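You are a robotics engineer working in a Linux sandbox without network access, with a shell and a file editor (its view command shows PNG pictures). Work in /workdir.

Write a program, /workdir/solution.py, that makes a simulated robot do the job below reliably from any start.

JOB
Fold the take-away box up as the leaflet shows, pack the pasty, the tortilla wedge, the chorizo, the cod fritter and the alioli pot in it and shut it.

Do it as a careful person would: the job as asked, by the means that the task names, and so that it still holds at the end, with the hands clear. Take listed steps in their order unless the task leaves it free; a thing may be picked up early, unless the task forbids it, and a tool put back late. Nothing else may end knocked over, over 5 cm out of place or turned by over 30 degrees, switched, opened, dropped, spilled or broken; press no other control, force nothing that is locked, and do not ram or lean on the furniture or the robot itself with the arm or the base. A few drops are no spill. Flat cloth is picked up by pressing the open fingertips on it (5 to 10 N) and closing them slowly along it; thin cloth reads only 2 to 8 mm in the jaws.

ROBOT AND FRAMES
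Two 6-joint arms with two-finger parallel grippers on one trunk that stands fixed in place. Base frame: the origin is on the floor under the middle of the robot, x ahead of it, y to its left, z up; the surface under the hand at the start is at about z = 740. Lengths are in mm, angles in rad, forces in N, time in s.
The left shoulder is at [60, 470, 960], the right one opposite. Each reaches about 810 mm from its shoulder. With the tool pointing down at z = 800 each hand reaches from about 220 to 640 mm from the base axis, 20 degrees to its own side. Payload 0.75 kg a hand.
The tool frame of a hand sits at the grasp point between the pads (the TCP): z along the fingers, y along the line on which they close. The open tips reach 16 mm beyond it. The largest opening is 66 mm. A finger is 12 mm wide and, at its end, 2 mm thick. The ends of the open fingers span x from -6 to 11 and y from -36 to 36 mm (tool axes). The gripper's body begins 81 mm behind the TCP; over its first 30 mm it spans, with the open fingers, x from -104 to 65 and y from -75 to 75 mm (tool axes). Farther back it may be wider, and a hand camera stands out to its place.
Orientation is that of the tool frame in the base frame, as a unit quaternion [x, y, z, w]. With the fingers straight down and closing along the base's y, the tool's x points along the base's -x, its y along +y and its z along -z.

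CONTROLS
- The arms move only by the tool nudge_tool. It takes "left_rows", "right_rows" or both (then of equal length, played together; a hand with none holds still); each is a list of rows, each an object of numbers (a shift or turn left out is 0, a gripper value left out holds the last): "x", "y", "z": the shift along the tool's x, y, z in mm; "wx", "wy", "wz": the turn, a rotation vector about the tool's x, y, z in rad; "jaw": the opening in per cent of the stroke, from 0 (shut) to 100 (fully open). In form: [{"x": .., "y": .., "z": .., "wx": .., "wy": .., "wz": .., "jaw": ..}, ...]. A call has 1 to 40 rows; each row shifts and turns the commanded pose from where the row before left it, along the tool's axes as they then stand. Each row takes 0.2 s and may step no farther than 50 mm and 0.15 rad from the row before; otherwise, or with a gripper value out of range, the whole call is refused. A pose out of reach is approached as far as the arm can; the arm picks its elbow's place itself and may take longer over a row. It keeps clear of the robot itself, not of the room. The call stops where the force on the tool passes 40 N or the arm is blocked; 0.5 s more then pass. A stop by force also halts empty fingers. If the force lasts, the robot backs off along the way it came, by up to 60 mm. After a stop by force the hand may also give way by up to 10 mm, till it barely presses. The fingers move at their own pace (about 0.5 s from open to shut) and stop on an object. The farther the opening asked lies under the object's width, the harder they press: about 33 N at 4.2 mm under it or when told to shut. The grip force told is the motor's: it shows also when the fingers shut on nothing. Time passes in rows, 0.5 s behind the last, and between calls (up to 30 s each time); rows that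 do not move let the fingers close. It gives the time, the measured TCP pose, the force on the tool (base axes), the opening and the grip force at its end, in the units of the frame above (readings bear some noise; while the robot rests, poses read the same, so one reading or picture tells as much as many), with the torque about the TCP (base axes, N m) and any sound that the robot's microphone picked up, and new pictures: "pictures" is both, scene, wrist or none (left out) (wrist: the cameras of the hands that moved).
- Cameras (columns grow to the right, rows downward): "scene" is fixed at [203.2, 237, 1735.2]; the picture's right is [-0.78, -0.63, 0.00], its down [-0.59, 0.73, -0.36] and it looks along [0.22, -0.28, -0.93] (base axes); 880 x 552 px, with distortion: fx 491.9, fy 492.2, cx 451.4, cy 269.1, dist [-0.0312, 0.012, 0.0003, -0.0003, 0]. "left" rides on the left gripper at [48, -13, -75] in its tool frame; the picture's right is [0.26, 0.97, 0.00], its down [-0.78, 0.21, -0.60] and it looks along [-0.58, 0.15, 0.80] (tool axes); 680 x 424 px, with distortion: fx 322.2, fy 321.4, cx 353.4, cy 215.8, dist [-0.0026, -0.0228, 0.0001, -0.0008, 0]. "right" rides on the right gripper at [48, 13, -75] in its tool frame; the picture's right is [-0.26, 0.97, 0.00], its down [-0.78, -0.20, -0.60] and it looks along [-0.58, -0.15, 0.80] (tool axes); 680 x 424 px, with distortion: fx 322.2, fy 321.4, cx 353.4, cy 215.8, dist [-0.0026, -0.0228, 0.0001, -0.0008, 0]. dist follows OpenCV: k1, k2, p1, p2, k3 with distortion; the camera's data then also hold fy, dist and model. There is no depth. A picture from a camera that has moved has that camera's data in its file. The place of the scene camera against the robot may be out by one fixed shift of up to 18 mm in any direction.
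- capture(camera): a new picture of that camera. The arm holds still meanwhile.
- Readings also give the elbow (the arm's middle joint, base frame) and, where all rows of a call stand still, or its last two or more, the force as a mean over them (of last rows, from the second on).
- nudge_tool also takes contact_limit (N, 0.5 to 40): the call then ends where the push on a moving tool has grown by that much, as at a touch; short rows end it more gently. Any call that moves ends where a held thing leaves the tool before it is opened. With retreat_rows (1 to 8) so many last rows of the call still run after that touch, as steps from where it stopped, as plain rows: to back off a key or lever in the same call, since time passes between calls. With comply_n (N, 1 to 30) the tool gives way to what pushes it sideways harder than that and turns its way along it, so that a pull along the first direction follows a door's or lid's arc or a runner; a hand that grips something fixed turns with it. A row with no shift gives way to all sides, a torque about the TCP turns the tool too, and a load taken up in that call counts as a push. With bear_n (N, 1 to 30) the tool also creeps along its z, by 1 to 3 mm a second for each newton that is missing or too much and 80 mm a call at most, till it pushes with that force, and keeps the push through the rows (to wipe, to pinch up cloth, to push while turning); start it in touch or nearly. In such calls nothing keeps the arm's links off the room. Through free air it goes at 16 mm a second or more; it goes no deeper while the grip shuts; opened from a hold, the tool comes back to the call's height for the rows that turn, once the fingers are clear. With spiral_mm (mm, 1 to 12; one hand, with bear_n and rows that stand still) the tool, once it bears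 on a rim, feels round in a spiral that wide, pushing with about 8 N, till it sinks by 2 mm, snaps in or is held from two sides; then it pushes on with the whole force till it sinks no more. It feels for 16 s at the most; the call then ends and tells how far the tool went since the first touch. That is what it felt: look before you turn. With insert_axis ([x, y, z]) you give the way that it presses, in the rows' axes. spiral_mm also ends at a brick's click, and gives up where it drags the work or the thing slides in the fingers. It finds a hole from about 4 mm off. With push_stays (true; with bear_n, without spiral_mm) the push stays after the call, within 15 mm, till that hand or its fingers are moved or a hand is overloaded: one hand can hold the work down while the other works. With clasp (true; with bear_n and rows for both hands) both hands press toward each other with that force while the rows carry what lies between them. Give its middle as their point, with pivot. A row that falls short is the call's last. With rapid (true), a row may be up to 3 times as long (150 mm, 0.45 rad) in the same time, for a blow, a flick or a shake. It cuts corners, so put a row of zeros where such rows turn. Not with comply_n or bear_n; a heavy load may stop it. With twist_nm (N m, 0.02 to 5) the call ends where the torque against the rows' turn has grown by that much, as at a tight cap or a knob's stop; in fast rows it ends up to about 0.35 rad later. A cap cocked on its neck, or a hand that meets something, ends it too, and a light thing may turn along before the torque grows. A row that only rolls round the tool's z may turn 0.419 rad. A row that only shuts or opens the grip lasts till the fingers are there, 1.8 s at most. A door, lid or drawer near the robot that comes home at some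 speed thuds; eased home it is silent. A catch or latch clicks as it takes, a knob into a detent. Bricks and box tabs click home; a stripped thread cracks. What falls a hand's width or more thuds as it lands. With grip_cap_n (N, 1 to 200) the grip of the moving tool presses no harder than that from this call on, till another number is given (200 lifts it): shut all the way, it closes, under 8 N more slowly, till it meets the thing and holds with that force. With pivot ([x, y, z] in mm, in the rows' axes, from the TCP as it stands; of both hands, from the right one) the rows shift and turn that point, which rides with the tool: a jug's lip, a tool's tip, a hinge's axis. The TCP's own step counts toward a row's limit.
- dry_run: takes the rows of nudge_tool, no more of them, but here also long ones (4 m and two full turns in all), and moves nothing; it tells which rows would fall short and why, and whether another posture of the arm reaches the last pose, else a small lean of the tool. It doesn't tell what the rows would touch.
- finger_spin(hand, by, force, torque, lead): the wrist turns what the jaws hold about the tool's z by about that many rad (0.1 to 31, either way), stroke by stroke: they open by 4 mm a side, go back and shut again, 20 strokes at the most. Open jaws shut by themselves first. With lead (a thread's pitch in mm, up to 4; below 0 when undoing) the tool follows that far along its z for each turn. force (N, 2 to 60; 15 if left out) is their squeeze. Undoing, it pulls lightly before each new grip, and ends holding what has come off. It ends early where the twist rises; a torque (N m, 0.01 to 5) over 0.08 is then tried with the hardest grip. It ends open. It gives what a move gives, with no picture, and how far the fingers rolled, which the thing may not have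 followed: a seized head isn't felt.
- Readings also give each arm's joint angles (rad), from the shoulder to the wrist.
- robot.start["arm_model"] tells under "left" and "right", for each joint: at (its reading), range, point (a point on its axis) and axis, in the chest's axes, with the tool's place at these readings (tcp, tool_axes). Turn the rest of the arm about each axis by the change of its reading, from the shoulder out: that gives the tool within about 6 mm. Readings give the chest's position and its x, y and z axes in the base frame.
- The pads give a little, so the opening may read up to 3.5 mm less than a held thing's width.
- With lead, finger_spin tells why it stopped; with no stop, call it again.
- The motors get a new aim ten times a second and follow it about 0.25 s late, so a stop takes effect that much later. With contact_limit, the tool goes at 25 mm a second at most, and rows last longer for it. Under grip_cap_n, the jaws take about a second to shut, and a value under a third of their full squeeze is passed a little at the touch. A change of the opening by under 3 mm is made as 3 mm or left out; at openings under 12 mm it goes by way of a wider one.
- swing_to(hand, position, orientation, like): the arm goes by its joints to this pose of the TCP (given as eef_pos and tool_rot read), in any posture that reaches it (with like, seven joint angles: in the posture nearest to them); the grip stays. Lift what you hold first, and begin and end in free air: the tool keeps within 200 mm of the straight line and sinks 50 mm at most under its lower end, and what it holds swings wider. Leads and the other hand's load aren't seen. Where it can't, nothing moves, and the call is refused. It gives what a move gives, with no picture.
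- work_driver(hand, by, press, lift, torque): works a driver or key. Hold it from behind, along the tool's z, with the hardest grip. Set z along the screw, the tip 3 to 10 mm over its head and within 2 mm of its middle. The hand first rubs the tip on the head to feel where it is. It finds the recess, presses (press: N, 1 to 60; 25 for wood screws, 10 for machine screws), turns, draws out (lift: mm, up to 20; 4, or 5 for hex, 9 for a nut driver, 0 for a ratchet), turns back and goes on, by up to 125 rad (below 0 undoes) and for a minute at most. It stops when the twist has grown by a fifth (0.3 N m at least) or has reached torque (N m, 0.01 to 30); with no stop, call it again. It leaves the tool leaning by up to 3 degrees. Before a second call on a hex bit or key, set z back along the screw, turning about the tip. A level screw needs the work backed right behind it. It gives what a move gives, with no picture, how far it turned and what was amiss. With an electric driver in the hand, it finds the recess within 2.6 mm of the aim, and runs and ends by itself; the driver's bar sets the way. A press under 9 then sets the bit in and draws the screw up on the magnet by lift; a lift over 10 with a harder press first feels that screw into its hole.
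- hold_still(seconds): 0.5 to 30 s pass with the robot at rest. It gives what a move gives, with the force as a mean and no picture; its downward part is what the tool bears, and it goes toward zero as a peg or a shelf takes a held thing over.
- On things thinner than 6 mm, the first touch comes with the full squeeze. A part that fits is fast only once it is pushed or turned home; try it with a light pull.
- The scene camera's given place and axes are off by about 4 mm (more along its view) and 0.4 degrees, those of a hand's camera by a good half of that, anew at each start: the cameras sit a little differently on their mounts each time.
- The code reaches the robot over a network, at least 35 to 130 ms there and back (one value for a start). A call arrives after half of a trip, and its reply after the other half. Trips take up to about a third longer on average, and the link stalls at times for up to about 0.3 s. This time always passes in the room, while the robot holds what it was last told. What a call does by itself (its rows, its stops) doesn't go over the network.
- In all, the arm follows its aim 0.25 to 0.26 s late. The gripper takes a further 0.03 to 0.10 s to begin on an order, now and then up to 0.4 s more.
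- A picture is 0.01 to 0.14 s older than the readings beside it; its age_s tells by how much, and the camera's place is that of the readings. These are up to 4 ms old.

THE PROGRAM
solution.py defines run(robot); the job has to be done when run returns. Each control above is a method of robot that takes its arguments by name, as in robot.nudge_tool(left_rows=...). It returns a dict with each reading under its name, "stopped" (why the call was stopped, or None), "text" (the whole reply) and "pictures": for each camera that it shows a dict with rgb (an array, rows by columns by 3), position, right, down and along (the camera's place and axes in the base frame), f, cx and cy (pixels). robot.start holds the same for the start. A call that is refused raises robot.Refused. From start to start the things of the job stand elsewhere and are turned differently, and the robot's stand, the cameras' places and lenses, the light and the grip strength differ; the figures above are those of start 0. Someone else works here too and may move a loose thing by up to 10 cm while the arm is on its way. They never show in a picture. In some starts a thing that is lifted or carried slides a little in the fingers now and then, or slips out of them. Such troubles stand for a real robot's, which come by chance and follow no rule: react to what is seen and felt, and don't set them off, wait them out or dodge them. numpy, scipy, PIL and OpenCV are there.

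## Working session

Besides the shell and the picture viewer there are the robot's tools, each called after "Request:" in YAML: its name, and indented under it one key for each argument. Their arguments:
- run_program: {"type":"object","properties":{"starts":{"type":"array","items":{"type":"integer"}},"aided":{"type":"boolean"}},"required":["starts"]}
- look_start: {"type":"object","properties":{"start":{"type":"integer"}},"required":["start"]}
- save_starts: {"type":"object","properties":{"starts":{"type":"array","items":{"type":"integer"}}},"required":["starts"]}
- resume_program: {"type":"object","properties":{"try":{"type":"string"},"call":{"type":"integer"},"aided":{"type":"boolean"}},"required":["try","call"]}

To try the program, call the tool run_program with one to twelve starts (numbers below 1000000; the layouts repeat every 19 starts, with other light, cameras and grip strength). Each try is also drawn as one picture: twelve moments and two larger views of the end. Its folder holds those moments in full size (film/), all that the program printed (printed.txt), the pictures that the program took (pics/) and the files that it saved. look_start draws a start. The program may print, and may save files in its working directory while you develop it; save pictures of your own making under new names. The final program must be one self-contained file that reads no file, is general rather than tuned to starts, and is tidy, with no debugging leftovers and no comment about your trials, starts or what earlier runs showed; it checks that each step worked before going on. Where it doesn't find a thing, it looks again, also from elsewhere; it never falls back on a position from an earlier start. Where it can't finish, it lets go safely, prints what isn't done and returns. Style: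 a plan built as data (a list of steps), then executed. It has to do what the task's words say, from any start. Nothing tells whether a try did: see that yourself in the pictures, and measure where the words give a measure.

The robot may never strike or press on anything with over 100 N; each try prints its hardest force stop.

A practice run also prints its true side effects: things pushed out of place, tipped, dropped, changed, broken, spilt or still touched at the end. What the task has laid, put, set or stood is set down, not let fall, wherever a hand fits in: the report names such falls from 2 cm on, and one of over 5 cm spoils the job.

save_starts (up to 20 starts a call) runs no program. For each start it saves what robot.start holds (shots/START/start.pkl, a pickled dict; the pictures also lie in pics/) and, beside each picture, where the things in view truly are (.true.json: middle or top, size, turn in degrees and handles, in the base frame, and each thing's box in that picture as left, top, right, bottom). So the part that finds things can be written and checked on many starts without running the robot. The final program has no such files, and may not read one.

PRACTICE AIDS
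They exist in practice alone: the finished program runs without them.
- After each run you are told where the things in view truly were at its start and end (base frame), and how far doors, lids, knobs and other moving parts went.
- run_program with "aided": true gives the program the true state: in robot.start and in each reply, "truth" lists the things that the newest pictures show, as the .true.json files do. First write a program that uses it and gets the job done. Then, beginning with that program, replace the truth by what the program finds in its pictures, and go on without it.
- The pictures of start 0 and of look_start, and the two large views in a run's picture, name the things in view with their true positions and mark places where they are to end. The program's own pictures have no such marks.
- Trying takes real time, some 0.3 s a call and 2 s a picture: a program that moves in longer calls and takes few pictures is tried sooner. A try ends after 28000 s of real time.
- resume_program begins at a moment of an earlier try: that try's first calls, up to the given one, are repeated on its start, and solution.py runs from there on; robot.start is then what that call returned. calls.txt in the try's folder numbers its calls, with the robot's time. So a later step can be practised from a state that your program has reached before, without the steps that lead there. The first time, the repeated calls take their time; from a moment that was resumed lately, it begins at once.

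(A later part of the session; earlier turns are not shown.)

```bash
cd /workdir; python3 final.py; cp solution.py sol_final_c.py; python3 -c "import solution"; grep -n -i -E "note\(|say\(|report\(|tell\(|pickle|open\(|truth|trial|start [0-9]" solution.py | head; sed -n 1,22p solution.py
```

```text
undefined set() unused {'run'}
attributes never read set() | lines 1826 longest 137 semicolons ['fit first tells how each arm truly stands against its readings. PLAN, at the end, lists the steps; each is checked,', '    The origin is the middle of the floor; y points to the front wall and x to the far side.', '    The fresh crease is stiff and needs a deep grip; a shallow one then leaves the hand room to fold it all the way.']
"""Folds the take-away box, packs the five foods in it and shuts it.

A model of the blank, with an angle for each crease, is fitted to the pictures before and after each fold. The same
fit first tells how each arm truly stands against its readings. PLAN, at the end, lists the steps; each is checked,
and tried again where it has not worked.
"""
import copy
import itertools
import re
from collections import Counter
from contextlib import suppress
from typing import Callable, NamedTuple

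import cv2
import numpy as np
from scipy.ndimage import binary_fill_holes, distance_transform_edt, map_coordinates
from scipy.spatial.transform import Rotation

# ---------------------------------------------------------------- geometry

EX, EY, EZ = np.eye(3)
TABLE = 740.0
```

Request:
run_program:
  starts: [400,401,402,403,404,405,406,407,408,409,410,411]

```text
start 400: the program ran to its end; ended at 1170 s after 421 calls; force stops 0; side effects: none; picture: runs/114_start400/film.png
truly, at the start (base frame, mm): take-away box middle [506.0, 265.0, 741.0], turned 179.0 degrees; pasty middle [378.0, -255.0, 754.0], turned -86.0 degrees; take-away box inside top [506.0, 263.0, 743.0], turned 179.0 degrees; tortilla wedge middle [440.0, -255.0, 757.0], turned -90.0 degrees; chorizo middle [502.0, -255.0, 756.0], turned -96.0 degrees; cod fritter middle [560.0, -255.0, 758.0], turned -82.0 degrees; alioli pot middle [622.0, -255.0, 759.0], turned -90.0 degrees; take-away box right back ear middle [383.0, 142.0, 741.0], turned to 0.0 degrees (shut 90.0, open 0.0); black order tray middle [500.0, -255.0, 746.0], turned -90.0 degrees; take-away box right lid wing middle [391.0, 17.0, 741.0], turned to 0.0 degrees (shut 90.0, open 0.0); take-away box right side middle [385.0, 267.0, 741.0], turned to 0.0 degrees (shut 90.0, open 0.0); take-away box lid flap middle [500.0, -97.0, 741.0], turned to 0.0 degrees (shut 90.0, open 0.0); take-away box back wall middle [504.0, 139.0, 741.0], turned to -0.0 degrees (shut 90.0, open 0.0); take-away box lid middle [502.0, 19.0, 741.0], turned to 0.0 degrees (shut 90.0, open 0.0); take-away box right front ear middle [388.0, 394.0, 741.0], turned to -0.0 degrees (shut 90.0, open 0.0); take-away box left back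 ear middle [624.0, 138.0, 741.0], turned to 0.0 degrees (shut 90.0, open 0.0)
truly, at the end (base frame, mm): take-away box middle [385.0, 20.0, 741.0], turned -1.0 degrees; take-away box inside top [385.0, 21.0, 743.0], turned -1.0 degrees; take-away box back wall middle [386.0, 122.0, 766.0], turned to 87.5 degrees (shut 90.0, open 0.0); take-away box lid middle [385.0, 27.0, 786.0], turned to 94.4 degrees (shut 90.0, open 0.0); black order tray middle [500.0, -255.0, 746.0], turned -90.0 degrees; take-away box left lid wing middle [293.0, 25.0, 767.0], turned to 90.4 degrees (shut 90.0, open 0.0); take-away box left side middle [288.0, 21.0, 766.0], turned to 89.6 degrees (shut 90.0, open 0.0); take-away box right lid wing middle [477.0, 23.0, 767.0], turned to 90.5 degrees (shut 90.0, open 0.0); take-away box right side middle [482.0, 19.0, 766.0], turned to 89.6 degrees (shut 90.0, open 0.0); take-away box wall top middle [384.0, -79.0, 790.0], turned to 80.6 degrees (shut 90.0, open 0.0); take-away box inner wall middle [384.0, -75.0, 767.0], turned to 98.4 degrees (shut 90.0, open 0.0); take-away box lid flap middle [384.0, -70.0, 763.0], turned to 85.3 degrees (shut 90.0, open 0.0); take-away box front wall middle [384.0, -82.0, 766.0], turned to 89.5 degrees (shut 90.0, open 0.0)
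truly, parts that move: take-away box right back ear turns from 90 (shut) to 0 (open) degrees: 0 at the start, -8.4 to 148.4 on the way, 89.7 at the end; take-away box right lid wing turns from 90 (shut) to 0 (open) degrees: 0 at the start, 0 to 158.4 on the way, 90.5 at the end; take-away box right side turns from 90 (shut) to 0 (open) degrees: 0 at the start, 0 to 139.9 on the way, 89.6 at the end; take-away box lid flap turns from 90 (shut) to 0 (open) degrees: 0 at the start, -10.3 to 135.1 on the way, 85.3 at the end; take-away box back wall turns from 90 (shut) to 0 (open) degrees: -0 at the start, -0.5 to 90.5 on the way, 87.5 at the end; take-away box lid turns from 90 (shut) to 0 (open) degrees: 0 at the start, 0 to 94.5 on the way, 94.4 at the end; take-away box right front ear turns from 90 (shut) to 0 (open) degrees: -0 at the start, -8.1 to 154.8 on the way, 89.6 at the end; take-away box left back ear turns from 90 (shut) to 0 (open) degrees: 0 at the start, -0.9 to 145.8 on the way, 89.7 at the end
The box is folded, packed and shut.

start 401: the program ran to its end; ended at 1163 s after 426 calls; force stops 0; side effects: none; picture: runs/114_start401/film.png
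truly, at the start (base frame, mm): take-away box middle [540.0, 314.0, 741.0], turned 167.0 degrees; pasty middle [378.0, -205.0, 754.0], turned -86.0 degrees; take-away box inside top [539.0, 313.0, 743.0], turned 167.0 degrees; tortilla wedge middle [440.0, -205.0, 757.0], turned -90.0 degrees; chorizo middle [502.0, -205.0, 756.0], turned -96.0 degrees; cod fritter middle [560.0, -205.0, 758.0], turned -82.0 degrees; alioli pot middle [622.0, -205.0, 759.0], turned -90.0 degrees; take-away box right lid wing middle [375.0, 96.0, 741.0], turned to 0.0 degrees (shut 90.0, open 0.0); black order tray middle [500.0, -205.0, 746.0], turned -90.0 degrees; take-away box right back ear middle [394.0, 220.0, 741.0], turned to 0.0 degrees (shut 90.0, open 0.0); take-away box lid flap middle [457.0, -39.0, 741.0], turned to 0.0 degrees (shut 90.0, open 0.0); take-away box lid middle [484.0, 74.0, 741.0], turned to 0.0 degrees (shut 90.0, open 0.0); take-away box back wall middle [511.0, 192.0, 741.0], turned to -0.0 degrees (shut 90.0, open 0.0); take-away box right side middle [422.0, 342.0, 741.0], turned to 0.0 degrees (shut 90.0, open 0.0)
truly, at the end (base frame, mm): take-away box middle [379.0, 19.0, 741.0], turned -2.0 degrees; take-away box inside top [379.0, 21.0, 743.0], turned -2.0 degrees; take-away box back wall middle [382.0, 121.0, 766.0], turned to 88.4 degrees (shut 90.0, open 0.0); take-away box lid middle [379.0, 25.0, 786.0], turned to 93.5 degrees (shut 90.0, open 0.0); take-away box left lid wing middle [287.0, 25.0, 767.0], turned to 90.7 degrees (shut 90.0, open 0.0); take-away box left side middle [282.0, 22.0, 766.0], turned to 89.5 degrees (shut 90.0, open 0.0); take-away box right lid wing middle [471.0, 20.0, 767.0], turned to 90.5 degrees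 (shut 90.0, open 0.0); take-away box right side middle [476.0, 17.0, 766.0], turned to 89.5 degrees (shut 90.0, open 0.0); take-away box wall top middle [376.0, -79.0, 790.0], turned to 80.7 degrees (shut 90.0, open 0.0); black order tray middle [500.0, -205.0, 746.0], turned -90.0 degrees; take-away box inner wall middle [377.0, -76.0, 767.0], turned to 98.4 degrees (shut 90.0, open 0.0); take-away box lid flap middle [377.0, -71.0, 763.0], turned to 86.4 degrees (shut 90.0, open 0.0); take-away box front wall middle [376.0, -83.0, 766.0], turned to 89.5 degrees (shut 90.0, open 0.0)
truly, parts that move: take-away box right lid wing turns from 90 (shut) to 0 (open) degrees: 0 at the start, 0 to 157.9 on the way, 90.5 at the end; take-away box right back ear turns from 90 (shut) to 0 (open) degrees: 0 at the start, -7.6 to 154.9 on the way, 90.9 at the end; take-away box lid flap turns from 90 (shut) to 0 (open) degrees: 0 at the start, -9.2 to 135.2 on the way, 86.4 at the end; take-away box lid turns from 90 (shut) to 0 (open) degrees: 0 at the start, 0 to 93.5 on the way, 93.5 at the end; take-away box back wall turns from 90 (shut) to 0 (open) degrees: -0 at the start, -0.1 to 90.5 on the way, 88.4 at the end; take-away box right side turns from 90 (shut) to 0 (open) degrees: 0 at the start, 0 to 139.6 on the way, 89.5 at the end; take-away box front wall turns from 90 (shut) to 0 (open) degrees: -0 at the start, -0.1 to 91.3 on the way, 89.5 at the end; take-away box wall top turns from 90 (shut) to 0 (open) degrees: -0 at the start, -0 to 120.3 on the way, 80.7 at the end
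The box is folded, packed and shut.

start 402: the program ran to its end; ended at 1158 s after 414 calls; force stops 0; side effects: none; picture: runs/114_start402/film.png
truly, at the start (base frame, mm): take-away box middle [505.0, 277.0, 741.0], turned 177.0 degrees; pasty middle [378.0, -255.0, 754.0], turned -86.0 degrees; take-away box inside top [505.0, 275.0, 743.0], turned 177.0 degrees; tortilla wedge middle [440.0, -255.0, 757.0], turned -90.0 degrees; chorizo middle [502.0, -255.0, 756.0], turned -96.0 degrees; cod fritter middle [560.0, -255.0, 758.0], turned -82.0 degrees; alioli pot middle [622.0, -255.0, 759.0], turned -90.0 degrees; take-away box right back ear middle [379.0, 157.0, 741.0], turned to 0.0 degrees (shut 90.0, open 0.0); take-away box right lid wing middle [383.0, 33.0, 741.0], turned to 0.0 degrees (shut 90.0, open 0.0); black order tray middle [500.0, -255.0, 746.0], turned -90.0 degrees; take-away box right side middle [384.0, 282.0, 741.0], turned to 0.0 degrees (shut 90.0, open 0.0); take-away box back wall middle [499.0, 151.0, 741.0], turned to -0.0 degrees (shut 90.0, open 0.0); take-away box lid middle [494.0, 31.0, 741.0], turned to 0.0 degrees (shut 90.0, open 0.0); take-away box lid flap middle [489.0, -85.0, 741.0], turned to 0.0 degrees (shut 90.0, open 0.0); take-away box right front ear middle [390.0, 410.0, 741.0], turned to -0.0 degrees (shut 90.0, open 0.0); take-away box left back ear middle [620.0, 146.0, 741.0], turned to 0.0 degrees (shut 90.0, open 0.0)
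truly, at the end (base frame, mm): take-away box inside top [375.0, 24.0, 743.0], turned -2.0 degrees; take-away box back wall middle [379.0, 125.0, 766.0], turned to 88.4 degrees (shut 90.0, open 0.0); take-away box lid middle [376.0, 29.0, 786.0], turned to 93.5 degrees (shut 90.0, open 0.0); take-away box left lid wing middle [284.0, 29.0, 767.0], turned to 91.6 degrees (shut 90.0, open 0.0); take-away box left side middle [279.0, 26.0, 766.0], turned to 89.5 degrees (shut 90.0, open 0.0); black order tray middle [511.0, -253.0, 746.0], turned -90.0 degrees; take-away box right lid wing middle [467.0, 23.0, 767.0], turned to 90.7 degrees (shut 90.0, open 0.0); take-away box right side middle [472.0, 19.0, 766.0], turned to 89.5 degrees (shut 90.0, open 0.0); take-away box wall top middle [372.0, -76.0, 790.0], turned to 80.9 degrees (shut 90.0, open 0.0); take-away box inner wall middle [372.0, -72.0, 767.0], turned to 98.1 degrees (shut 90.0, open 0.0); take-away box lid flap middle [372.0, -68.0, 763.0], turned to 86.4 degrees (shut 90.0, open 0.0); take-away box front wall middle [372.0, -79.0, 766.0], turned to 89.5 degrees (shut 90.0, open 0.0); burger press plunger middle [660.0, -670.0, 1042.0], slid to -0.0 (shut 0.0, open 85.0)
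truly, parts that move: take-away box right back ear turns from 90 (shut) to 0 (open) degrees: 0 at the start, -8.5 to 154.5 on the way, 90.6 at the end; take-away box right lid wing turns from 90 (shut) to 0 (open) degrees: 0 at the start, 0 to 157.9 on the way, 90.7 at the end; take-away box right side turns from 90 (shut) to 0 (open) degrees: 0 at the start, 0 to 140 on the way, 89.5 at the end; take-away box back wall turns from 90 (shut) to 0 (open) degrees: -0 at the start, -0.2 to 90.5 on the way, 88.4 at the end; take-away box lid turns from 90 (shut) to 0 (open) degrees: 0 at the start, 0 to 93.5 on the way, 93.5 at the end; take-away box lid flap turns from 90 (shut) to 0 (open) degrees: 0 at the start, -10.4 to 135.8 on the way, 86.4 at the end; take-away box right front ear turns from 90 (shut) to 0 (open) degrees: -0 at the start, -8.2 to 155 on the way, 89.6 at the end; take-away box left back ear turns from 90 (shut) to 0 (open) degrees: 0 at the start, -1 to 145.6 on the way, 90.5 at the end
The box is folded, packed and shut.

start 403: the program ran to its end; ended at 1205 s after 438 calls; force stops 1, the hardest at 40 N; side effects: none; picture: runs/114_start403/film.png
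truly, at the start (base frame, mm): take-away box middle [473.0, 336.0, 741.0], turned 178.0 degrees; pasty middle [328.0, -205.0, 754.0], turned -86.0 degrees; take-away box inside top [473.0, 334.0, 743.0], turned 178.0 degrees; tortilla wedge middle [390.0, -205.0, 757.0], turned -90.0 degrees; chorizo middle [452.0, -205.0, 756.0], turned -96.0 degrees; cod fritter middle [510.0, -205.0, 758.0], turned -82.0 degrees; alioli pot middle [572.0, -205.0, 759.0], turned -90.0 degrees; black order tray middle [450.0, -205.0, 746.0], turned -90.0 degrees; take-away box right lid wing middle [351.0, 91.0, 741.0], turned to 0.0 degrees (shut 90.0, open 0.0); take-away box right back ear middle [347.0, 216.0, 741.0], turned to 0.0 degrees (shut 90.0, open 0.0); take-away box lid flap middle [457.0, -26.0, 741.0], turned to 0.0 degrees (shut 90.0, open 0.0); take-away box lid middle [462.0, 90.0, 741.0], turned to 0.0 degrees (shut 90.0, open 0.0); take-away box back wall middle [467.0, 210.0, 741.0], turned to -0.0 degrees (shut 90.0, open 0.0); take-away box right side middle [352.0, 341.0, 741.0], turned to 0.0 degrees (shut 90.0, open 0.0); take-away box left lid wing middle [573.0, 82.0, 741.0], turned to 0.0 degrees (shut 90.0, open 0.0)
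truly, at the end (base frame, mm): take-away box inside top [380.0, 25.0, 743.0], turned -1.0 degrees; take-away box lid middle [380.0, 30.0, 789.0], turned to 93.0 degrees (shut 90.0, open 0.0); take-away box back wall middle [382.0, 126.0, 766.0], turned to 87.5 degrees (shut 90.0, open 0.0); take-away box left lid wing middle [288.0, 29.0, 770.0], turned to 91.3 degrees (shut 90.0, open 0.0); take-away box left side middle [283.0, 25.0, 766.0], turned to 89.5 degrees (shut 90.0, open 0.0); burger press plunger middle [610.0, -620.0, 1042.0], slid to -0.0 (shut 0.0, open 85.0); take-away box right lid wing middle [472.0, 26.0, 770.0], turned to 91.1 degrees (shut 90.0, open 0.0); black order tray middle [450.0, -205.0, 746.0], turned -90.0 degrees; take-away box right side middle [477.0, 22.0, 766.0], turned to 89.5 degrees (shut 90.0, open 0.0); take-away box wall top middle [378.0, -75.0, 790.0], turned to 79.9 degrees (shut 90.0, open 0.0); take-away box lid flap middle [378.0, -67.0, 768.0], turned to 86.7 degrees (shut 90.0, open 0.0); take-away box inner wall middle [378.0, -71.0, 767.0], turned to 99.1 degrees (shut 90.0, open 0.0); take-away box front wall middle [378.0, -78.0, 766.0], turned to 89.5 degrees (shut 90.0, open 0.0); mince ball middle [585.0, -789.0, 893.0], turned -90.0 degrees
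truly, parts that move: take-away box right lid wing turns from 90 (shut) to 0 (open) degrees: 0 at the start, 0 to 158.4 on the way, 91.1 at the end; take-away box right back ear turns from 90 (shut) to 0 (open) degrees: 0 at the start, -7.6 to 150.1 on the way, 89.4 at the end; take-away box lid flap turns from 90 (shut) to 0 (open) degrees: 0 at the start, -9.6 to 135 on the way, 86.7 at the end; take-away box lid turns from 90 (shut) to 0 (open) degrees: 0 at the start, 0 to 93 on the way, 93 at the end; take-away box back wall turns from 90 (shut) to 0 (open) degrees: -0 at the start, -0 to 90.5 on the way, 87.5 at the end; take-away box right side turns from 90 (shut) to 0 (open) degrees: 0 at the start, 0 to 139.6 on the way, 89.5 at the end; take-away box left lid wing turns from 90 (shut) to 0 (open) degrees: 0 at the start, 0 to 159.2 on the way, 91.3 at the end; take-away box front wall turns from 90 (shut) to 0 (open) degrees: -0 at the start, -0 to 90.8 on the way, 89.5 at the end
Trying to take hold of the flap: stopped in row 3 (left hand): the force on the tool passed its limit at 40 N (the readings are from after the stop); the commanded pose is now the measured one.
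The box is folded, packed and shut.

start 404: the program ran to its end; ended at 1176 s after 418 calls; force stops 0; side effects: none; picture: runs/114_start404/film.png
truly, at the start (base frame, mm): take-away box middle [429.0, 267.0, 741.0], turned -179.0 degrees; pasty middle [278.0, -255.0, 754.0], turned -86.0 degrees; take-away box inside top [429.0, 265.0, 743.0], turned -179.0 degrees; tortilla wedge middle [340.0, -255.0, 757.0], turned -90.0 degrees; chorizo middle [402.0, -255.0, 756.0], turned -96.0 degrees; cod fritter middle [460.0, -255.0, 758.0], turned -82.0 degrees; alioli pot middle [522.0, -255.0, 759.0], turned -90.0 degrees; black order tray middle [400.0, -255.0, 746.0], turned -90.0 degrees; take-away box lid flap middle [436.0, -95.0, 741.0], turned to 0.0 degrees (shut 90.0, open 0.0); take-away box right back ear middle [311.0, 139.0, 741.0], turned to 0.0 degrees (shut 90.0, open 0.0); take-away box right lid wing middle [323.0, 15.0, 741.0], turned to 0.0 degrees (shut 90.0, open 0.0); take-away box back wall middle [431.0, 141.0, 741.0], turned to -0.0 degrees (shut 90.0, open 0.0); take-away box lid middle [434.0, 21.0, 741.0], turned to 0.0 degrees (shut 90.0, open 0.0); take-away box right side middle [308.0, 265.0, 741.0], turned to 0.0 degrees (shut 90.0, open 0.0); take-away box left back ear middle [552.0, 144.0, 741.0], turned to 0.0 degrees (shut 90.0, open 0.0); take-away box left lid wing middle [544.0, 19.0, 741.0], turned to 0.0 degrees (shut 90.0, open 0.0)
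truly, at the end (base frame, mm): take-away box inside top [378.0, 19.0, 743.0], turned -1.0 degrees; take-away box back wall middle [380.0, 120.0, 766.0], turned to 88.3 degrees (shut 90.0, open 0.0); take-away box lid middle [378.0, 24.0, 787.0], turned to 93.2 degrees (shut 90.0, open 0.0); black order tray middle [400.0, -255.0, 746.0], turned -90.0 degrees; take-away box left lid wing middle [288.0, 23.0, 768.0], turned to 95.3 degrees (shut 90.0, open 0.0); burger press plunger middle [560.0, -670.0, 1042.0], slid to -0.0 (shut 0.0, open 85.0); take-away box left side middle [281.0, 19.0, 766.0], turned to 89.5 degrees (shut 90.0, open 0.0); take-away box right lid wing middle [468.0, 19.0, 768.0], turned to 94.5 degrees (shut 90.0, open 0.0); take-away box right side middle [474.0, 15.0, 766.0], turned to 89.5 degrees (shut 90.0, open 0.0); take-away box wall top middle [376.0, -81.0, 790.0], turned to 82.9 degrees (shut 90.0, open 0.0); take-away box lid flap middle [376.0, -73.0, 765.0], turned to 86.7 degrees (shut 90.0, open 0.0); take-away box inner wall middle [376.0, -77.0, 767.0], turned to 96.2 degrees (shut 90.0, open 0.0); take-away box front wall middle [376.0, -84.0, 766.0], turned to 89.4 degrees (shut 90.0, open 0.0); box leaflet middle [672.0, 129.0, 873.0], turned -91.0 degrees; mince ball middle [535.0, -839.0, 893.0], turned -90.0 degrees
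truly, parts that move: take-away box lid flap turns from 90 (shut) to 0 (open) degrees: 0 at the start, -10 to 135.7 on the way, 86.7 at the end; take-away box right back ear turns from 90 (shut) to 0 (open) degrees: 0 at the start, -8 to 150.1 on the way, 89.5 at the end; take-away box right lid wing turns from 90 (shut) to 0 (open) degrees: 0 at the start, -0.2 to 159.8 on the way, 94.5 at the end; take-away box back wall turns from 90 (shut) to 0 (open) degrees: -0 at the start, -0.7 to 90.5 on the way, 88.3 at the end; take-away box lid turns from 90 (shut) to 0 (open) degrees: 0 at the start, 0 to 93.2 on the way, 93.2 at the end; take-away box right side turns from 90 (shut) to 0 (open) degrees: 0 at the start, 0 to 139.7 on the way, 89.5 at the end; take-away box left back ear turns from 90 (shut) to 0 (open) degrees: 0 at the start, -0.9 to 147.9 on the way, 89.5 at the end; take-away box left lid wing turns from 90 (shut) to 0 (open) degrees: 0 at the start, 0 to 161.1 on the way, 95.3 at the end
The box is folded, packed and shut.

start 405: the program ran to its end; ended at 1189 s after 437 calls; force stops 0; side effects: none; picture: runs/114_start405/film.png
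truly, at the start (base frame, mm): take-away box middle [506.0, 285.0, 741.0], turned 178.0 degrees; pasty middle [378.0, -255.0, 754.0], turned -86.0 degrees; take-away box inside top [506.0, 284.0, 743.0], turned 178.0 degrees; tortilla wedge middle [440.0, -255.0, 757.0], turned -90.0 degrees; chorizo middle [502.0, -255.0, 756.0], turned -96.0 degrees; cod fritter middle [560.0, -255.0, 758.0], turned -82.0 degrees; alioli pot middle [622.0, -255.0, 759.0], turned -90.0 degrees; take-away box right lid wing middle [387.0, 40.0, 741.0], turned to 0.0 degrees (shut 90.0, open 0.0); take-away box right back ear middle [381.0, 164.0, 741.0], turned to 0.0 degrees (shut 90.0, open 0.0); take-away box lid middle [497.0, 39.0, 741.0], turned to 0.0 degrees (shut 90.0, open 0.0); take-away box back wall middle [502.0, 160.0, 741.0], turned to -0.0 degrees (shut 90.0, open 0.0); take-away box right side middle [385.0, 290.0, 741.0], turned to 0.0 degrees (shut 90.0, open 0.0); take-away box lid flap middle [494.0, -77.0, 741.0], turned to 0.0 degrees (shut 90.0, open 0.0); black order tray middle [500.0, -255.0, 746.0], turned -90.0 degrees; take-away box left lid wing middle [608.0, 32.0, 741.0], turned to 0.0 degrees (shut 90.0, open 0.0); take-away box left back ear middle [622.0, 156.0, 741.0], turned to 0.0 degrees (shut 90.0, open 0.0)
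truly, at the end (base frame, mm): take-away box middle [380.0, 19.0, 741.0], turned -1.0 degrees; take-away box inside top [380.0, 21.0, 743.0], turned -1.0 degrees; take-away box lid middle [380.0, 26.0, 788.0], turned to 93.2 degrees (shut 90.0, open 0.0); take-away box back wall middle [382.0, 121.0, 766.0], turned to 87.4 degrees (shut 90.0, open 0.0); take-away box left lid wing middle [289.0, 25.0, 770.0], turned to 94.5 degrees (shut 90.0, open 0.0); black order tray middle [494.0, -256.0, 746.0], turned -90.0 degrees; take-away box left side middle [283.0, 21.0, 766.0], turned to 89.5 degrees (shut 90.0, open 0.0); take-away box right lid wing middle [470.0, 20.0, 770.0], turned to 94.2 degrees (shut 90.0, open 0.0); take-away box right side middle [476.0, 16.0, 766.0], turned to 89.5 degrees (shut 90.0, open 0.0); take-away box wall top middle [377.0, -80.0, 790.0], turned to 80.6 degrees (shut 90.0, open 0.0); take-away box lid flap middle [377.0, -71.0, 768.0], turned to 86.5 degrees (shut 90.0, open 0.0); take-away box inner wall middle [377.0, -76.0, 767.0], turned to 98.4 degrees (shut 90.0, open 0.0); take-away box front wall middle [377.0, -83.0, 766.0], turned to 89.5 degrees (shut 90.0, open 0.0)
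truly, parts that move: take-away box right lid wing turns from 90 (shut) to 0 (open) degrees: 0 at the start, 0 to 159.4 on the way, 94.2 at the end; take-away box right back ear turns from 90 (shut) to 0 (open) degrees: 0 at the start, -6.3 to 155.1 on the way, 89.4 at the end; take-away box lid turns from 90 (shut) to 0 (open) degrees: 0 at the start, 0 to 93.2 on the way, 93.2 at the end; take-away box back wall turns from 90 (shut) to 0 (open) degrees: -0 at the start, -0.7 to 90.5 on the way, 87.4 at the end; take-away box right side turns from 90 (shut) to 0 (open) degrees: 0 at the start, 0 to 138.7 on the way, 89.5 at the end; take-away box lid flap turns from 90 (shut) to 0 (open) degrees: 0 at the start, -10.1 to 135.3 on the way, 86.5 at the end; take-away box left lid wing turns from 90 (shut) to 0 (open) degrees: 0 at the start, 0 to 160.1 on the way, 94.5 at the end; take-away box left back ear turns from 90 (shut) to 0 (open) degrees: 0 at the start, -0.9 to 146.9 on the way, 89.4 at the end
Trying to pack the chorizo: the chorizo is no longer there.
The box is folded, packed and shut.

start 406: the program ran to its end; ended at 1166 s after 424 calls; force stops 0; side effects: none; picture: runs/114_start406/film.png
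truly, at the start (base frame, mm): take-away box middle [505.0, 225.0, 741.0], turned 166.0 degrees; pasty middle [328.0, -305.0, 754.0], turned -86.0 degrees; take-away box inside top [504.0, 224.0, 743.0], turned 166.0 degrees; tortilla wedge middle [390.0, -305.0, 757.0], turned -90.0 degrees; chorizo middle [452.0, -305.0, 756.0], turned -96.0 degrees; cod fritter middle [510.0, -305.0, 758.0], turned -82.0 degrees; alioli pot middle [572.0, -305.0, 759.0], turned -90.0 degrees; take-away box right lid wing middle [335.0, 11.0, 741.0], turned to 0.0 degrees (shut 90.0, open 0.0); take-away box right back ear middle [357.0, 134.0, 741.0], turned to 0.0 degrees (shut 90.0, open 0.0); take-away box lid middle [443.0, -13.0, 741.0], turned to 0.0 degrees (shut 90.0, open 0.0); black order tray middle [450.0, -305.0, 746.0], turned -90.0 degrees; take-away box back wall middle [473.0, 103.0, 741.0], turned to -0.0 degrees (shut 90.0, open 0.0); take-away box lid flap middle [414.0, -126.0, 741.0], turned to 0.0 degrees (shut 90.0, open 0.0); take-away box right side middle [388.0, 255.0, 741.0], turned to 0.0 degrees (shut 90.0, open 0.0); take-away box left lid wing middle [550.0, -44.0, 741.0], turned to 0.0 degrees (shut 90.0, open 0.0); take-away box left back ear middle [590.0, 74.0, 741.0], turned to 0.0 degrees (shut 90.0, open 0.0)
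truly, at the end (base frame, mm): take-away box middle [369.0, 24.0, 741.0], turned -1.0 degrees; take-away box inside top [369.0, 26.0, 743.0], turned -1.0 degrees; black order tray middle [450.0, -305.0, 746.0], turned -90.0 degrees; take-away box lid middle [369.0, 31.0, 789.0], turned to 93.1 degrees (shut 90.0, open 0.0); take-away box back wall middle [371.0, 127.0, 766.0], turned to 87.4 degrees (shut 90.0, open 0.0); take-away box left lid wing middle [279.0, 30.0, 770.0], turned to 95.2 degrees (shut 90.0, open 0.0); take-away box left side middle [273.0, 26.0, 766.0], turned to 89.5 degrees (shut 90.0, open 0.0); take-away box right lid wing middle [460.0, 26.0, 770.0], turned to 94.7 degrees (shut 90.0, open 0.0); take-away box right side middle [466.0, 22.0, 766.0], turned to 89.5 degrees (shut 90.0, open 0.0); take-away box wall top middle [367.0, -74.0, 790.0], turned to 80.7 degrees (shut 90.0, open 0.0); take-away box lid flap middle [367.0, -66.0, 768.0], turned to 86.6 degrees (shut 90.0, open 0.0); take-away box inner wall middle [367.0, -71.0, 767.0], turned to 98.4 degrees (shut 90.0, open 0.0); take-away box front wall middle [367.0, -78.0, 766.0], turned to 89.5 degrees (shut 90.0, open 0.0)
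truly, parts that move: take-away box right lid wing turns from 90 (shut) to 0 (open) degrees: 0 at the start, 0 to 160.2 on the way, 94.7 at the end; take-away box right back ear turns from 90 (shut) to 0 (open) degrees: 0 at the start, -7.7 to 150.1 on the way, 89.4 at the end; take-away box lid turns from 90 (shut) to 0 (open) degrees: 0 at the start, 0 to 93.1 on the way, 93.1 at the end; take-away box back wall turns from 90 (shut) to 0 (open) degrees: -0 at the start, -1.4 to 90.5 on the way, 87.4 at the end; take-away box lid flap turns from 90 (shut) to 0 (open) degrees: 0 at the start, -9.3 to 136.2 on the way, 86.6 at the end; take-away box right side turns from 90 (shut) to 0 (open) degrees: 0 at the start, 0 to 139.6 on the way, 89.5 at the end; take-away box left lid wing turns from 90 (shut) to 0 (open) degrees: 0 at the start, 0 to 160.9 on the way, 95.2 at the end; take-away box left back ear turns from 90 (shut) to 0 (open) degrees: 0 at the start, -1 to 147.2 on the way, 89.4 at the end
The box is folded, packed and shut.

start 407: the program ran to its end; ended at 1178 s after 429 calls; force stops 0; side effects: none; picture: runs/114_start407/film.png
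truly, at the start (base frame, mm): take-away box middle [466.0, 279.0, 741.0], turned -174.0 degrees; pasty middle [278.0, -255.0, 754.0], turned -86.0 degrees; take-away box inside top [466.0, 277.0, 743.0], turned -174.0 degrees; tortilla wedge middle [340.0, -255.0, 757.0], turned -90.0 degrees; chorizo middle [402.0, -255.0, 756.0], turned -96.0 degrees; cod fritter middle [460.0, -255.0, 758.0], turned -82.0 degrees; alioli pot middle [522.0, -255.0, 759.0], turned -90.0 degrees; take-away box right back ear middle [359.0, 142.0, 741.0], turned to 0.0 degrees (shut 90.0, open 0.0); take-away box right lid wing middle [381.0, 19.0, 741.0], turned to 0.0 degrees (shut 90.0, open 0.0); take-away box back wall middle [479.0, 154.0, 741.0], turned to -0.0 degrees (shut 90.0, open 0.0); take-away box right side middle [346.0, 267.0, 741.0], turned to 0.0 degrees (shut 90.0, open 0.0); take-away box lid middle [491.0, 34.0, 741.0], turned to 0.0 degrees (shut 90.0, open 0.0); black order tray middle [400.0, -255.0, 746.0], turned -90.0 degrees; take-away box lid flap middle [503.0, -81.0, 741.0], turned to 0.0 degrees (shut 90.0, open 0.0); take-away box left back ear middle [599.0, 167.0, 741.0], turned to 0.0 degrees (shut 90.0, open 0.0); take-away box left lid wing middle [602.0, 42.0, 741.0], turned to 0.0 degrees (shut 90.0, open 0.0)
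truly, at the end (base frame, mm): take-away box inside top [379.0, 27.0, 743.0], turned -1.0 degrees; take-away box back wall middle [380.0, 128.0, 766.0], turned to 87.4 degrees (shut 90.0, open 0.0); take-away box lid middle [379.0, 32.0, 788.0], turned to 93.7 degrees (shut 90.0, open 0.0); black order tray middle [400.0, -255.0, 746.0], turned -90.0 degrees; take-away box left lid wing middle [287.0, 30.0, 769.0], turned to 91.8 degrees (shut 90.0, open 0.0); take-away box left side middle [282.0, 26.0, 766.0], turned to 89.5 degrees (shut 90.0, open 0.0); take-away box right lid wing middle [471.0, 28.0, 769.0], turned to 89.9 degrees (shut 90.0, open 0.0); take-away box right side middle [475.0, 24.0, 766.0], turned to 89.5 degrees (shut 90.0, open 0.0); take-away box wall top middle [377.0, -74.0, 790.0], turned to 80.5 degrees (shut 90.0, open 0.0); take-away box lid flap middle [378.0, -65.0, 766.0], turned to 86.1 degrees (shut 90.0, open 0.0); take-away box inner wall middle [378.0, -70.0, 767.0], turned to 98.5 degrees (shut 90.0, open 0.0); take-away box front wall middle [377.0, -77.0, 766.0], turned to 89.5 degrees (shut 90.0, open 0.0)
truly, parts that move: take-away box right back ear turns from 90 (shut) to 0 (open) degrees: 0 at the start, -8.4 to 147.8 on the way, 89.4 at the end; take-away box right lid wing turns from 90 (shut) to 0 (open) degrees: 0 at the start, 0 to 156.8 on the way, 89.9 at the end; take-away box back wall turns from 90 (shut) to 0 (open) degrees: -0 at the start, -0.2 to 90.5 on the way, 87.4 at the end; take-away box right side turns from 90 (shut) to 0 (open) degrees: 0 at the start, 0 to 139.9 on the way, 89.5 at the end; take-away box lid turns from 90 (shut) to 0 (open) degrees: 0 at the start, 0 to 93.7 on the way, 93.7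 at the end; take-away box lid flap turns from 90 (shut) to 0 (open) degrees: 0 at the start, -12.1 to 136.6 on the way, 86.1 at the end; take-away box left back ear turns from 90 (shut) to 0 (open) degrees: 0 at the start, -0.9 to 144.4 on the way, 89.4 at the end; take-away box left lid wing turns from 90 (shut) to 0 (open) degrees: 0 at the start, 0 to 160.6 on the way, 91.8 at the end
Trying to pack the alioli pot: the alioli pot is no longer there.
The box is folded, packed and shut.

start 408: the program ran to its end; ended at 1167 s after 420 calls; force stops 0; side effects: none; picture: runs/114_start408/film.png
truly, at the start (base frame, mm): take-away box middle [500.0, 295.0, 741.0], turned 180.0 degrees; pasty middle [378.0, -205.0, 754.0], turned -86.0 degrees; take-away box inside top [500.0, 293.0, 743.0], turned 180.0 degrees; tortilla wedge middle [440.0, -205.0, 757.0], turned -90.0 degrees; chorizo middle [502.0, -205.0, 756.0], turned -96.0 degrees; cod fritter middle [560.0, -205.0, 758.0], turned -82.0 degrees; alioli pot middle [622.0, -205.0, 759.0], turned -90.0 degrees; black order tray middle [500.0, -205.0, 746.0], turned -90.0 degrees; take-away box lid flap middle [500.0, -68.0, 741.0], turned to 0.0 degrees (shut 90.0, open 0.0); take-away box right back ear middle [380.0, 169.0, 741.0], turned to 0.0 degrees (shut 90.0, open 0.0); take-away box right lid wing middle [389.0, 45.0, 741.0], turned to 0.0 degrees (shut 90.0, open 0.0); take-away box lid middle [500.0, 48.0, 741.0], turned to 0.0 degrees (shut 90.0, open 0.0); take-away box back wall middle [500.0, 169.0, 741.0], turned to -0.0 degrees (shut 90.0, open 0.0); take-away box right side middle [379.0, 295.0, 741.0], turned to 0.0 degrees (shut 90.0, open 0.0); take-away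 box left lid wing middle [611.0, 45.0, 741.0], turned to 0.0 degrees (shut 90.0, open 0.0); take-away box left back ear middle [620.0, 169.0, 741.0], turned to 0.0 degrees (shut 90.0, open 0.0)
truly, at the end (base frame, mm): take-away box lid middle [380.0, 25.0, 789.0], turned to 92.9 degrees (shut 90.0, open 0.0); take-away box back wall middle [382.0, 121.0, 766.0], turned to 87.4 degrees (shut 90.0, open 0.0); take-away box left lid wing middle [289.0, 25.0, 770.0], turned to 94.5 degrees (shut 90.0, open 0.0); take-away box left side middle [283.0, 21.0, 766.0], turned to 89.5 degrees (shut 90.0, open 0.0); take-away box right lid wing middle [470.0, 20.0, 770.0], turned to 94.6 degrees (shut 90.0, open 0.0); take-away box right side middle [476.0, 15.0, 766.0], turned to 89.5 degrees (shut 90.0, open 0.0); take-away box wall top middle [376.0, -80.0, 790.0], turned to 80.7 degrees (shut 90.0, open 0.0); black order tray middle [500.0, -205.0, 746.0], turned -90.0 degrees; take-away box lid flap middle [377.0, -72.0, 769.0], turned to 86.8 degrees (shut 90.0, open 0.0); take-away box inner wall middle [377.0, -76.0, 767.0], turned to 98.4 degrees (shut 90.0, open 0.0); burger press plunger middle [660.0, -620.0, 1042.0], slid to -0.0 (shut 0.0, open 85.0); take-away box front wall middle [376.0, -83.0, 766.0], turned to 89.5 degrees (shut 90.0, open 0.0)
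truly, parts that move: take-away box lid flap turns from 90 (shut) to 0 (open) degrees: 0 at the start, -11.1 to 136.5 on the way, 86.8 at the end; take-away box right back ear turns from 90 (shut) to 0 (open) degrees: 0 at the start, -7.4 to 152.2 on the way, 89.4 at the end; take-away box right lid wing turns from 90 (shut) to 0 (open) degrees: 0 at the start, 0 to 160.1 on the way, 94.6 at the end; take-away box lid turns from 90 (shut) to 0 (open) degrees: 0 at the start, 0 to 92.9 on the way, 92.9 at the end; take-away box back wall turns from 90 (shut) to 0 (open) degrees: -0 at the start, -0.2 to 90.5 on the way, 87.4 at the end; take-away box right side turns from 90 (shut) to 0 (open) degrees: 0 at the start, 0 to 139.4 on the way, 89.5 at the end; take-away box left lid wing turns from 90 (shut) to 0 (open) degrees: 0 at the start, 0 to 159.6 on the way, 94.5 at the end; take-away box left back ear turns from 90 (shut) to 0 (open) degrees: 0 at the start, -1 to 145 on the way, 89.4 at the end
The box is folded, packed and shut.

start 409: the program ran to its end; ended at 1135 s after 416 calls; force stops 0; side effects: none; picture: runs/114_start409/film.png
truly, at the start (base frame, mm): take-away box middle [499.0, 334.0, 741.0], turned 171.0 degrees; pasty middle [328.0, -205.0, 754.0], turned -86.0 degrees; take-away box inside top [499.0, 332.0, 743.0], turned 171.0 degrees; tortilla wedge middle [390.0, -205.0, 757.0], turned -90.0 degrees; chorizo middle [452.0, -205.0, 756.0], turned -96.0 degrees; cod fritter middle [510.0, -205.0, 758.0], turned -82.0 degrees; alioli pot middle [572.0, -205.0, 759.0], turned -90.0 degrees; take-away box right lid wing middle [350.0, 105.0, 741.0], turned to 0.0 degrees (shut 90.0, open 0.0); take-away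 box right back ear middle [360.0, 230.0, 741.0], turned to 0.0 degrees (shut 90.0, open 0.0); take-away box lid middle [460.0, 91.0, 741.0], turned to 0.0 degrees (shut 90.0, open 0.0); take-away box back wall middle [479.0, 210.0, 741.0], turned to -0.0 degrees (shut 90.0, open 0.0); take-away box lid flap middle [441.0, -24.0, 741.0], turned to 0.0 degrees (shut 90.0, open 0.0); take-away box right side middle [380.0, 353.0, 741.0], turned to 0.0 degrees (shut 90.0, open 0.0); take-away box left lid wing middle [569.0, 70.0, 741.0], turned to 0.0 degrees (shut 90.0, open 0.0); black order tray middle [450.0, -205.0, 746.0], turned -90.0 degrees; take-away box left back ear middle [598.0, 191.0, 741.0], turned to 0.0 degrees (shut 90.0, open 0.0)
truly, at the end (base frame, mm): take-away box inside top [378.0, 22.0, 743.0], turned -1.0 degrees; take-away box lid middle [378.0, 27.0, 788.0], turned to 93.4 degrees (shut 90.0, open 0.0); take-away box back wall middle [380.0, 123.0, 766.0], turned to 87.6 degrees (shut 90.0, open 0.0); take-away box left lid wing middle [286.0, 26.0, 769.0], turned to 90.3 degrees (shut 90.0, open 0.0); take-away box left side middle [281.0, 22.0, 766.0], turned to 89.5 degrees (shut 90.0, open 0.0); burger press plunger middle [610.0, -620.0, 1042.0], slid to -0.0 (shut 0.0, open 85.0); take-away box right lid wing middle [469.0, 22.0, 769.0], turned to 91.1 degrees (shut 90.0, open 0.0); take-away box right side middle [474.0, 18.0, 766.0], turned to 89.5 degrees (shut 90.0, open 0.0); black order tray middle [449.0, -205.0, 746.0], turned -90.0 degrees; take-away box wall top middle [376.0, -78.0, 790.0], turned to 80.8 degrees (shut 90.0, open 0.0); take-away box lid flap middle [376.0, -70.0, 766.0], turned to 86.4 degrees (shut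 90.0, open 0.0); take-away box inner wall middle [376.0, -74.0, 767.0], turned to 98.2 degrees (shut 90.0, open 0.0); take-away box front wall middle [376.0, -81.0, 766.0], turned to 89.5 degrees (shut 90.0, open 0.0); mince ball middle [585.0, -789.0, 893.0], turned -90.0 degrees; fork drawer middle [419.0, -803.0, 736.0], slid to 0.0 (shut 0.0, open 352.0)
truly, parts that move: take-away box right lid wing turns from 90 (shut) to 0 (open) degrees: 0 at the start, 0 to 159.2 on the way, 91.1 at the end; take-away box right back ear turns from 90 (shut) to 0 (open) degrees: 0 at the start, -6 to 152.1 on the way, 89.4 at the end; take-away box lid turns from 90 (shut) to 0 (open) degrees: 0 at the start, 0 to 93.4 on the way, 93.4 at the end; take-away box back wall turns from 90 (shut) to 0 (open) degrees: -0 at the start, -0.7 to 90.5 on the way, 87.6 at the end; take-away box lid flap turns from 90 (shut) to 0 (open) degrees: 0 at the start, -9.8 to 136.3 on the way, 86.4 at the end; take-away box right side turns from 90 (shut) to 0 (open) degrees: 0 at the start, 0 to 138.5 on the way, 89.5 at the end; take-away box left lid wing turns from 90 (shut) to 0 (open) degrees: 0 at the start, 0 to 157.8 on the way, 90.3 at the end; take-away box left back ear turns from 90 (shut) to 0 (open) degrees: 0 at the start, -0.9 to 147 on the way, 89.4 at the end
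The box is folded, packed and shut.

start 410: the program ran to its end; ended at 1215 s after 449 calls; force stops 0; side effects: none; picture: runs/114_start410/film.png
truly, at the start (base frame, mm): take-away box middle [477.0, 214.0, 741.0], turned 169.0 degrees; pasty middle [328.0, -305.0, 754.0], turned -86.0 degrees; take-away box inside top [476.0, 212.0, 743.0], turned 169.0 degrees; tortilla wedge middle [390.0, -305.0, 757.0], turned -90.0 degrees; chorizo middle [452.0, -305.0, 756.0], turned -96.0 degrees; cod fritter middle [510.0, -305.0, 758.0], turned -82.0 degrees; alioli pot middle [572.0, -305.0, 759.0], turned -90.0 degrees; black order tray middle [450.0, -305.0, 746.0], turned -90.0 degrees; take-away box lid flap middle [407.0, -142.0, 741.0], turned to 0.0 degrees (shut 90.0, open 0.0); take-away box right lid wing middle [320.0, -10.0, 741.0], turned to 0.0 degrees (shut 90.0, open 0.0); take-away box right back ear middle [334.0, 114.0, 741.0], turned to 0.0 degrees (shut 90.0, open 0.0); take-away box lid middle [429.0, -28.0, 741.0], turned to 0.0 degrees (shut 90.0, open 0.0); take-away box back wall middle [452.0, 90.0, 741.0], turned to -0.0 degrees (shut 90.0, open 0.0); take-away box right side middle [358.0, 237.0, 741.0], turned to 0.0 degrees (shut 90.0, open 0.0); take-away box left lid wing middle [537.0, -52.0, 741.0], turned to 0.0 degrees (shut 90.0, open 0.0); take-away box left back ear middle [571.0, 68.0, 741.0], turned to 0.0 degrees (shut 90.0, open 0.0)
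truly, at the end (base frame, mm): take-away box middle [377.0, 22.0, 741.0], turned -1.0 degrees; black order tray middle [449.0, -305.0, 746.0], turned -90.0 degrees; take-away box lid middle [377.0, 29.0, 790.0], turned to 92.4 degrees (shut 90.0, open 0.0); take-away box back wall middle [378.0, 125.0, 766.0], turned to 87.4 degrees (shut 90.0, open 0.0); take-away box left lid wing middle [287.0, 27.0, 771.0], turned to 96.3 degrees (shut 90.0, open 0.0); take-away box left side middle [280.0, 23.0, 766.0], turned to 89.5 degrees (shut 90.0, open 0.0); take-away box right lid wing middle [468.0, 24.0, 771.0], turned to 90.7 degrees (shut 90.0, open 0.0); take-away box right side middle [473.0, 20.0, 766.0], turned to 89.5 degrees (shut 90.0, open 0.0); take-away box wall top middle [375.0, -77.0, 790.0], turned to 80.8 degrees (shut 90.0, open 0.0); take-away box lid flap middle [375.0, -68.0, 771.0], turned to 87.2 degrees (shut 90.0, open 0.0); take-away box inner wall middle [375.0, -73.0, 767.0], turned to 98.2 degrees (shut 90.0, open 0.0); take-away box front wall middle [375.0, -80.0, 766.0], turned to 89.5 degrees (shut 90.0, open 0.0); burger press plunger middle [610.0, -720.0, 1042.0], slid to -0.0 (shut 0.0, open 85.0)
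truly, parts that move: take-away box lid flap turns from 90 (shut) to 0 (open) degrees: 0 at the start, -9.5 to 136.8 on the way, 87.2 at the end; take-away box right lid wing turns from 90 (shut) to 0 (open) degrees: 0 at the start, -0.1 to 157.5 on the way, 90.7 at the end; take-away box right back ear turns from 90 (shut) to 0 (open) degrees: 0 at the start, -7.8 to 147.5 on the way, 89.4 at the end; take-away box lid turns from 90 (shut) to 0 (open) degrees: 0 at the start, 0 to 92.4 on the way, 92.4 at the end; take-away box back wall turns from 90 (shut) to 0 (open) degrees: -0 at the start, -0.2 to 90.5 on the way, 87.4 at the end; take-away box right side turns from 90 (shut) to 0 (open) degrees: 0 at the start, 0 to 139.6 on the way, 89.5 at the end; take-away box left lid wing turns from 90 (shut) to 0 (open) degrees: 0 at the start, 0 to 163.5 on the way, 96.3 at the end; take-away box left back ear turns from 90 (shut) to 0 (open) degrees: 0 at the start, -0.9 to 145.2 on the way, 89.4 at the end
Trying to pack the tortilla wedge: the tortilla wedge is no longer there.
The box is folded, packed and shut.

start 411: the program ran to its end; ended at 1177 s after 443 calls; force stops 0; side effects: none; picture: runs/114_start411/film.png
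truly, at the start (base frame, mm): take-away box middle [494.0, 290.0, 741.0], turned 179.0 degrees; pasty middle [328.0, -255.0, 754.0], turned -86.0 degrees; take-away box inside top [494.0, 288.0, 743.0], turned 179.0 degrees; tortilla wedge middle [390.0, -255.0, 757.0], turned -90.0 degrees; chorizo middle [452.0, -255.0, 756.0], turned -96.0 degrees; cod fritter middle [510.0, -255.0, 758.0], turned -82.0 degrees; alioli pot middle [572.0, -255.0, 759.0], turned -90.0 degrees; black order tray middle [450.0, -255.0, 746.0], turned -90.0 degrees; take-away box lid flap middle [488.0, -72.0, 741.0], turned to 0.0 degrees (shut 90.0, open 0.0); take-away box right back ear middle [371.0, 167.0, 741.0], turned to 0.0 degrees (shut 90.0, open 0.0); take-away box right lid wing middle [379.0, 42.0, 741.0], turned to 0.0 degrees (shut 90.0, open 0.0); take-away box lid middle [490.0, 44.0, 741.0], turned to 0.0 degrees (shut 90.0, open 0.0); take-away box back wall middle [492.0, 164.0, 741.0], turned to -0.0 degrees (shut 90.0, open 0.0); take-away box right side middle [373.0, 292.0, 741.0], turned to 0.0 degrees (shut 90.0, open 0.0); take-away box left lid wing middle [601.0, 39.0, 741.0], turned to 0.0 degrees (shut 90.0, open 0.0); take-away box left back ear middle [612.0, 163.0, 741.0], turned to 0.0 degrees (shut 90.0, open 0.0)
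truly, at the end (base frame, mm): take-away box lid middle [373.0, 28.0, 789.0], turned to 93.0 degrees (shut 90.0, open 0.0); take-away box back wall middle [374.0, 124.0, 766.0], turned to 87.4 degrees (shut 90.0, open 0.0); black order tray middle [449.0, -255.0, 746.0], turned -90.0 degrees; take-away box left lid wing middle [281.0, 26.0, 770.0], turned to 91.3 degrees (shut 90.0, open 0.0); take-away box left side middle [276.0, 22.0, 766.0], turned to 89.5 degrees (shut 90.0, open 0.0); take-away box right lid wing middle [463.0, 24.0, 770.0], turned to 94.9 degrees (shut 90.0, open 0.0); take-away box right side middle [470.0, 20.0, 766.0], turned to 89.5 degrees (shut 90.0, open 0.0); take-away box wall top middle [372.0, -77.0, 790.0], turned to 81.3 degrees (shut 90.0, open 0.0); take-away box lid flap middle [372.0, -69.0, 769.0], turned to 86.7 degrees (shut 90.0, open 0.0); burger press plunger middle [610.0, -670.0, 1042.0], slid to -0.0 (shut 0.0, open 85.0); take-away box inner wall middle [372.0, -73.0, 767.0], turned to 97.8 degrees (shut 90.0, open 0.0); take-away box front wall middle [372.0, -81.0, 766.0], turned to 89.5 degrees (shut 90.0, open 0.0); box leaflet middle [742.0, 94.0, 873.0], turned -90.0 degrees
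truly, parts that move: take-away box lid flap turns from 90 (shut) to 0 (open) degrees: 0 at the start, -12 to 136.2 on the way, 86.7 at the end; take-away box right back ear turns from 90 (shut) to 0 (open) degrees: 0 at the start, -8.1 to 149.3 on the way, 89.4 at the end; take-away box right lid wing turns from 90 (shut) to 0 (open) degrees: 0 at the start, 0 to 160.9 on the way, 94.9 at the end; take-away box lid turns from 90 (shut) to 0 (open) degrees: 0 at the start, 0 to 93 on the way, 93 at the end; take-away box back wall turns from 90 (shut) to 0 (open) degrees: -0 at the start, -0.8 to 90.5 on the way, 87.4 at the end; take-away box right side turns from 90 (shut) to 0 (open) degrees: 0 at the start, 0 to 139.8 on the way, 89.5 at the end; take-away box left lid wing turns from 90 (shut) to 0 (open) degrees: 0 at the start, 0 to 159.1 on the way, 91.3 at the end; take-away box left back ear turns from 90 (shut) to 0 (open) degrees: 0 at the start, -0.9 to 143.9 on the way, 89.4 at the end
Trying to pack the cod fritter: the cod fritter is no longer there.
The box is folded, packed and shut.
```

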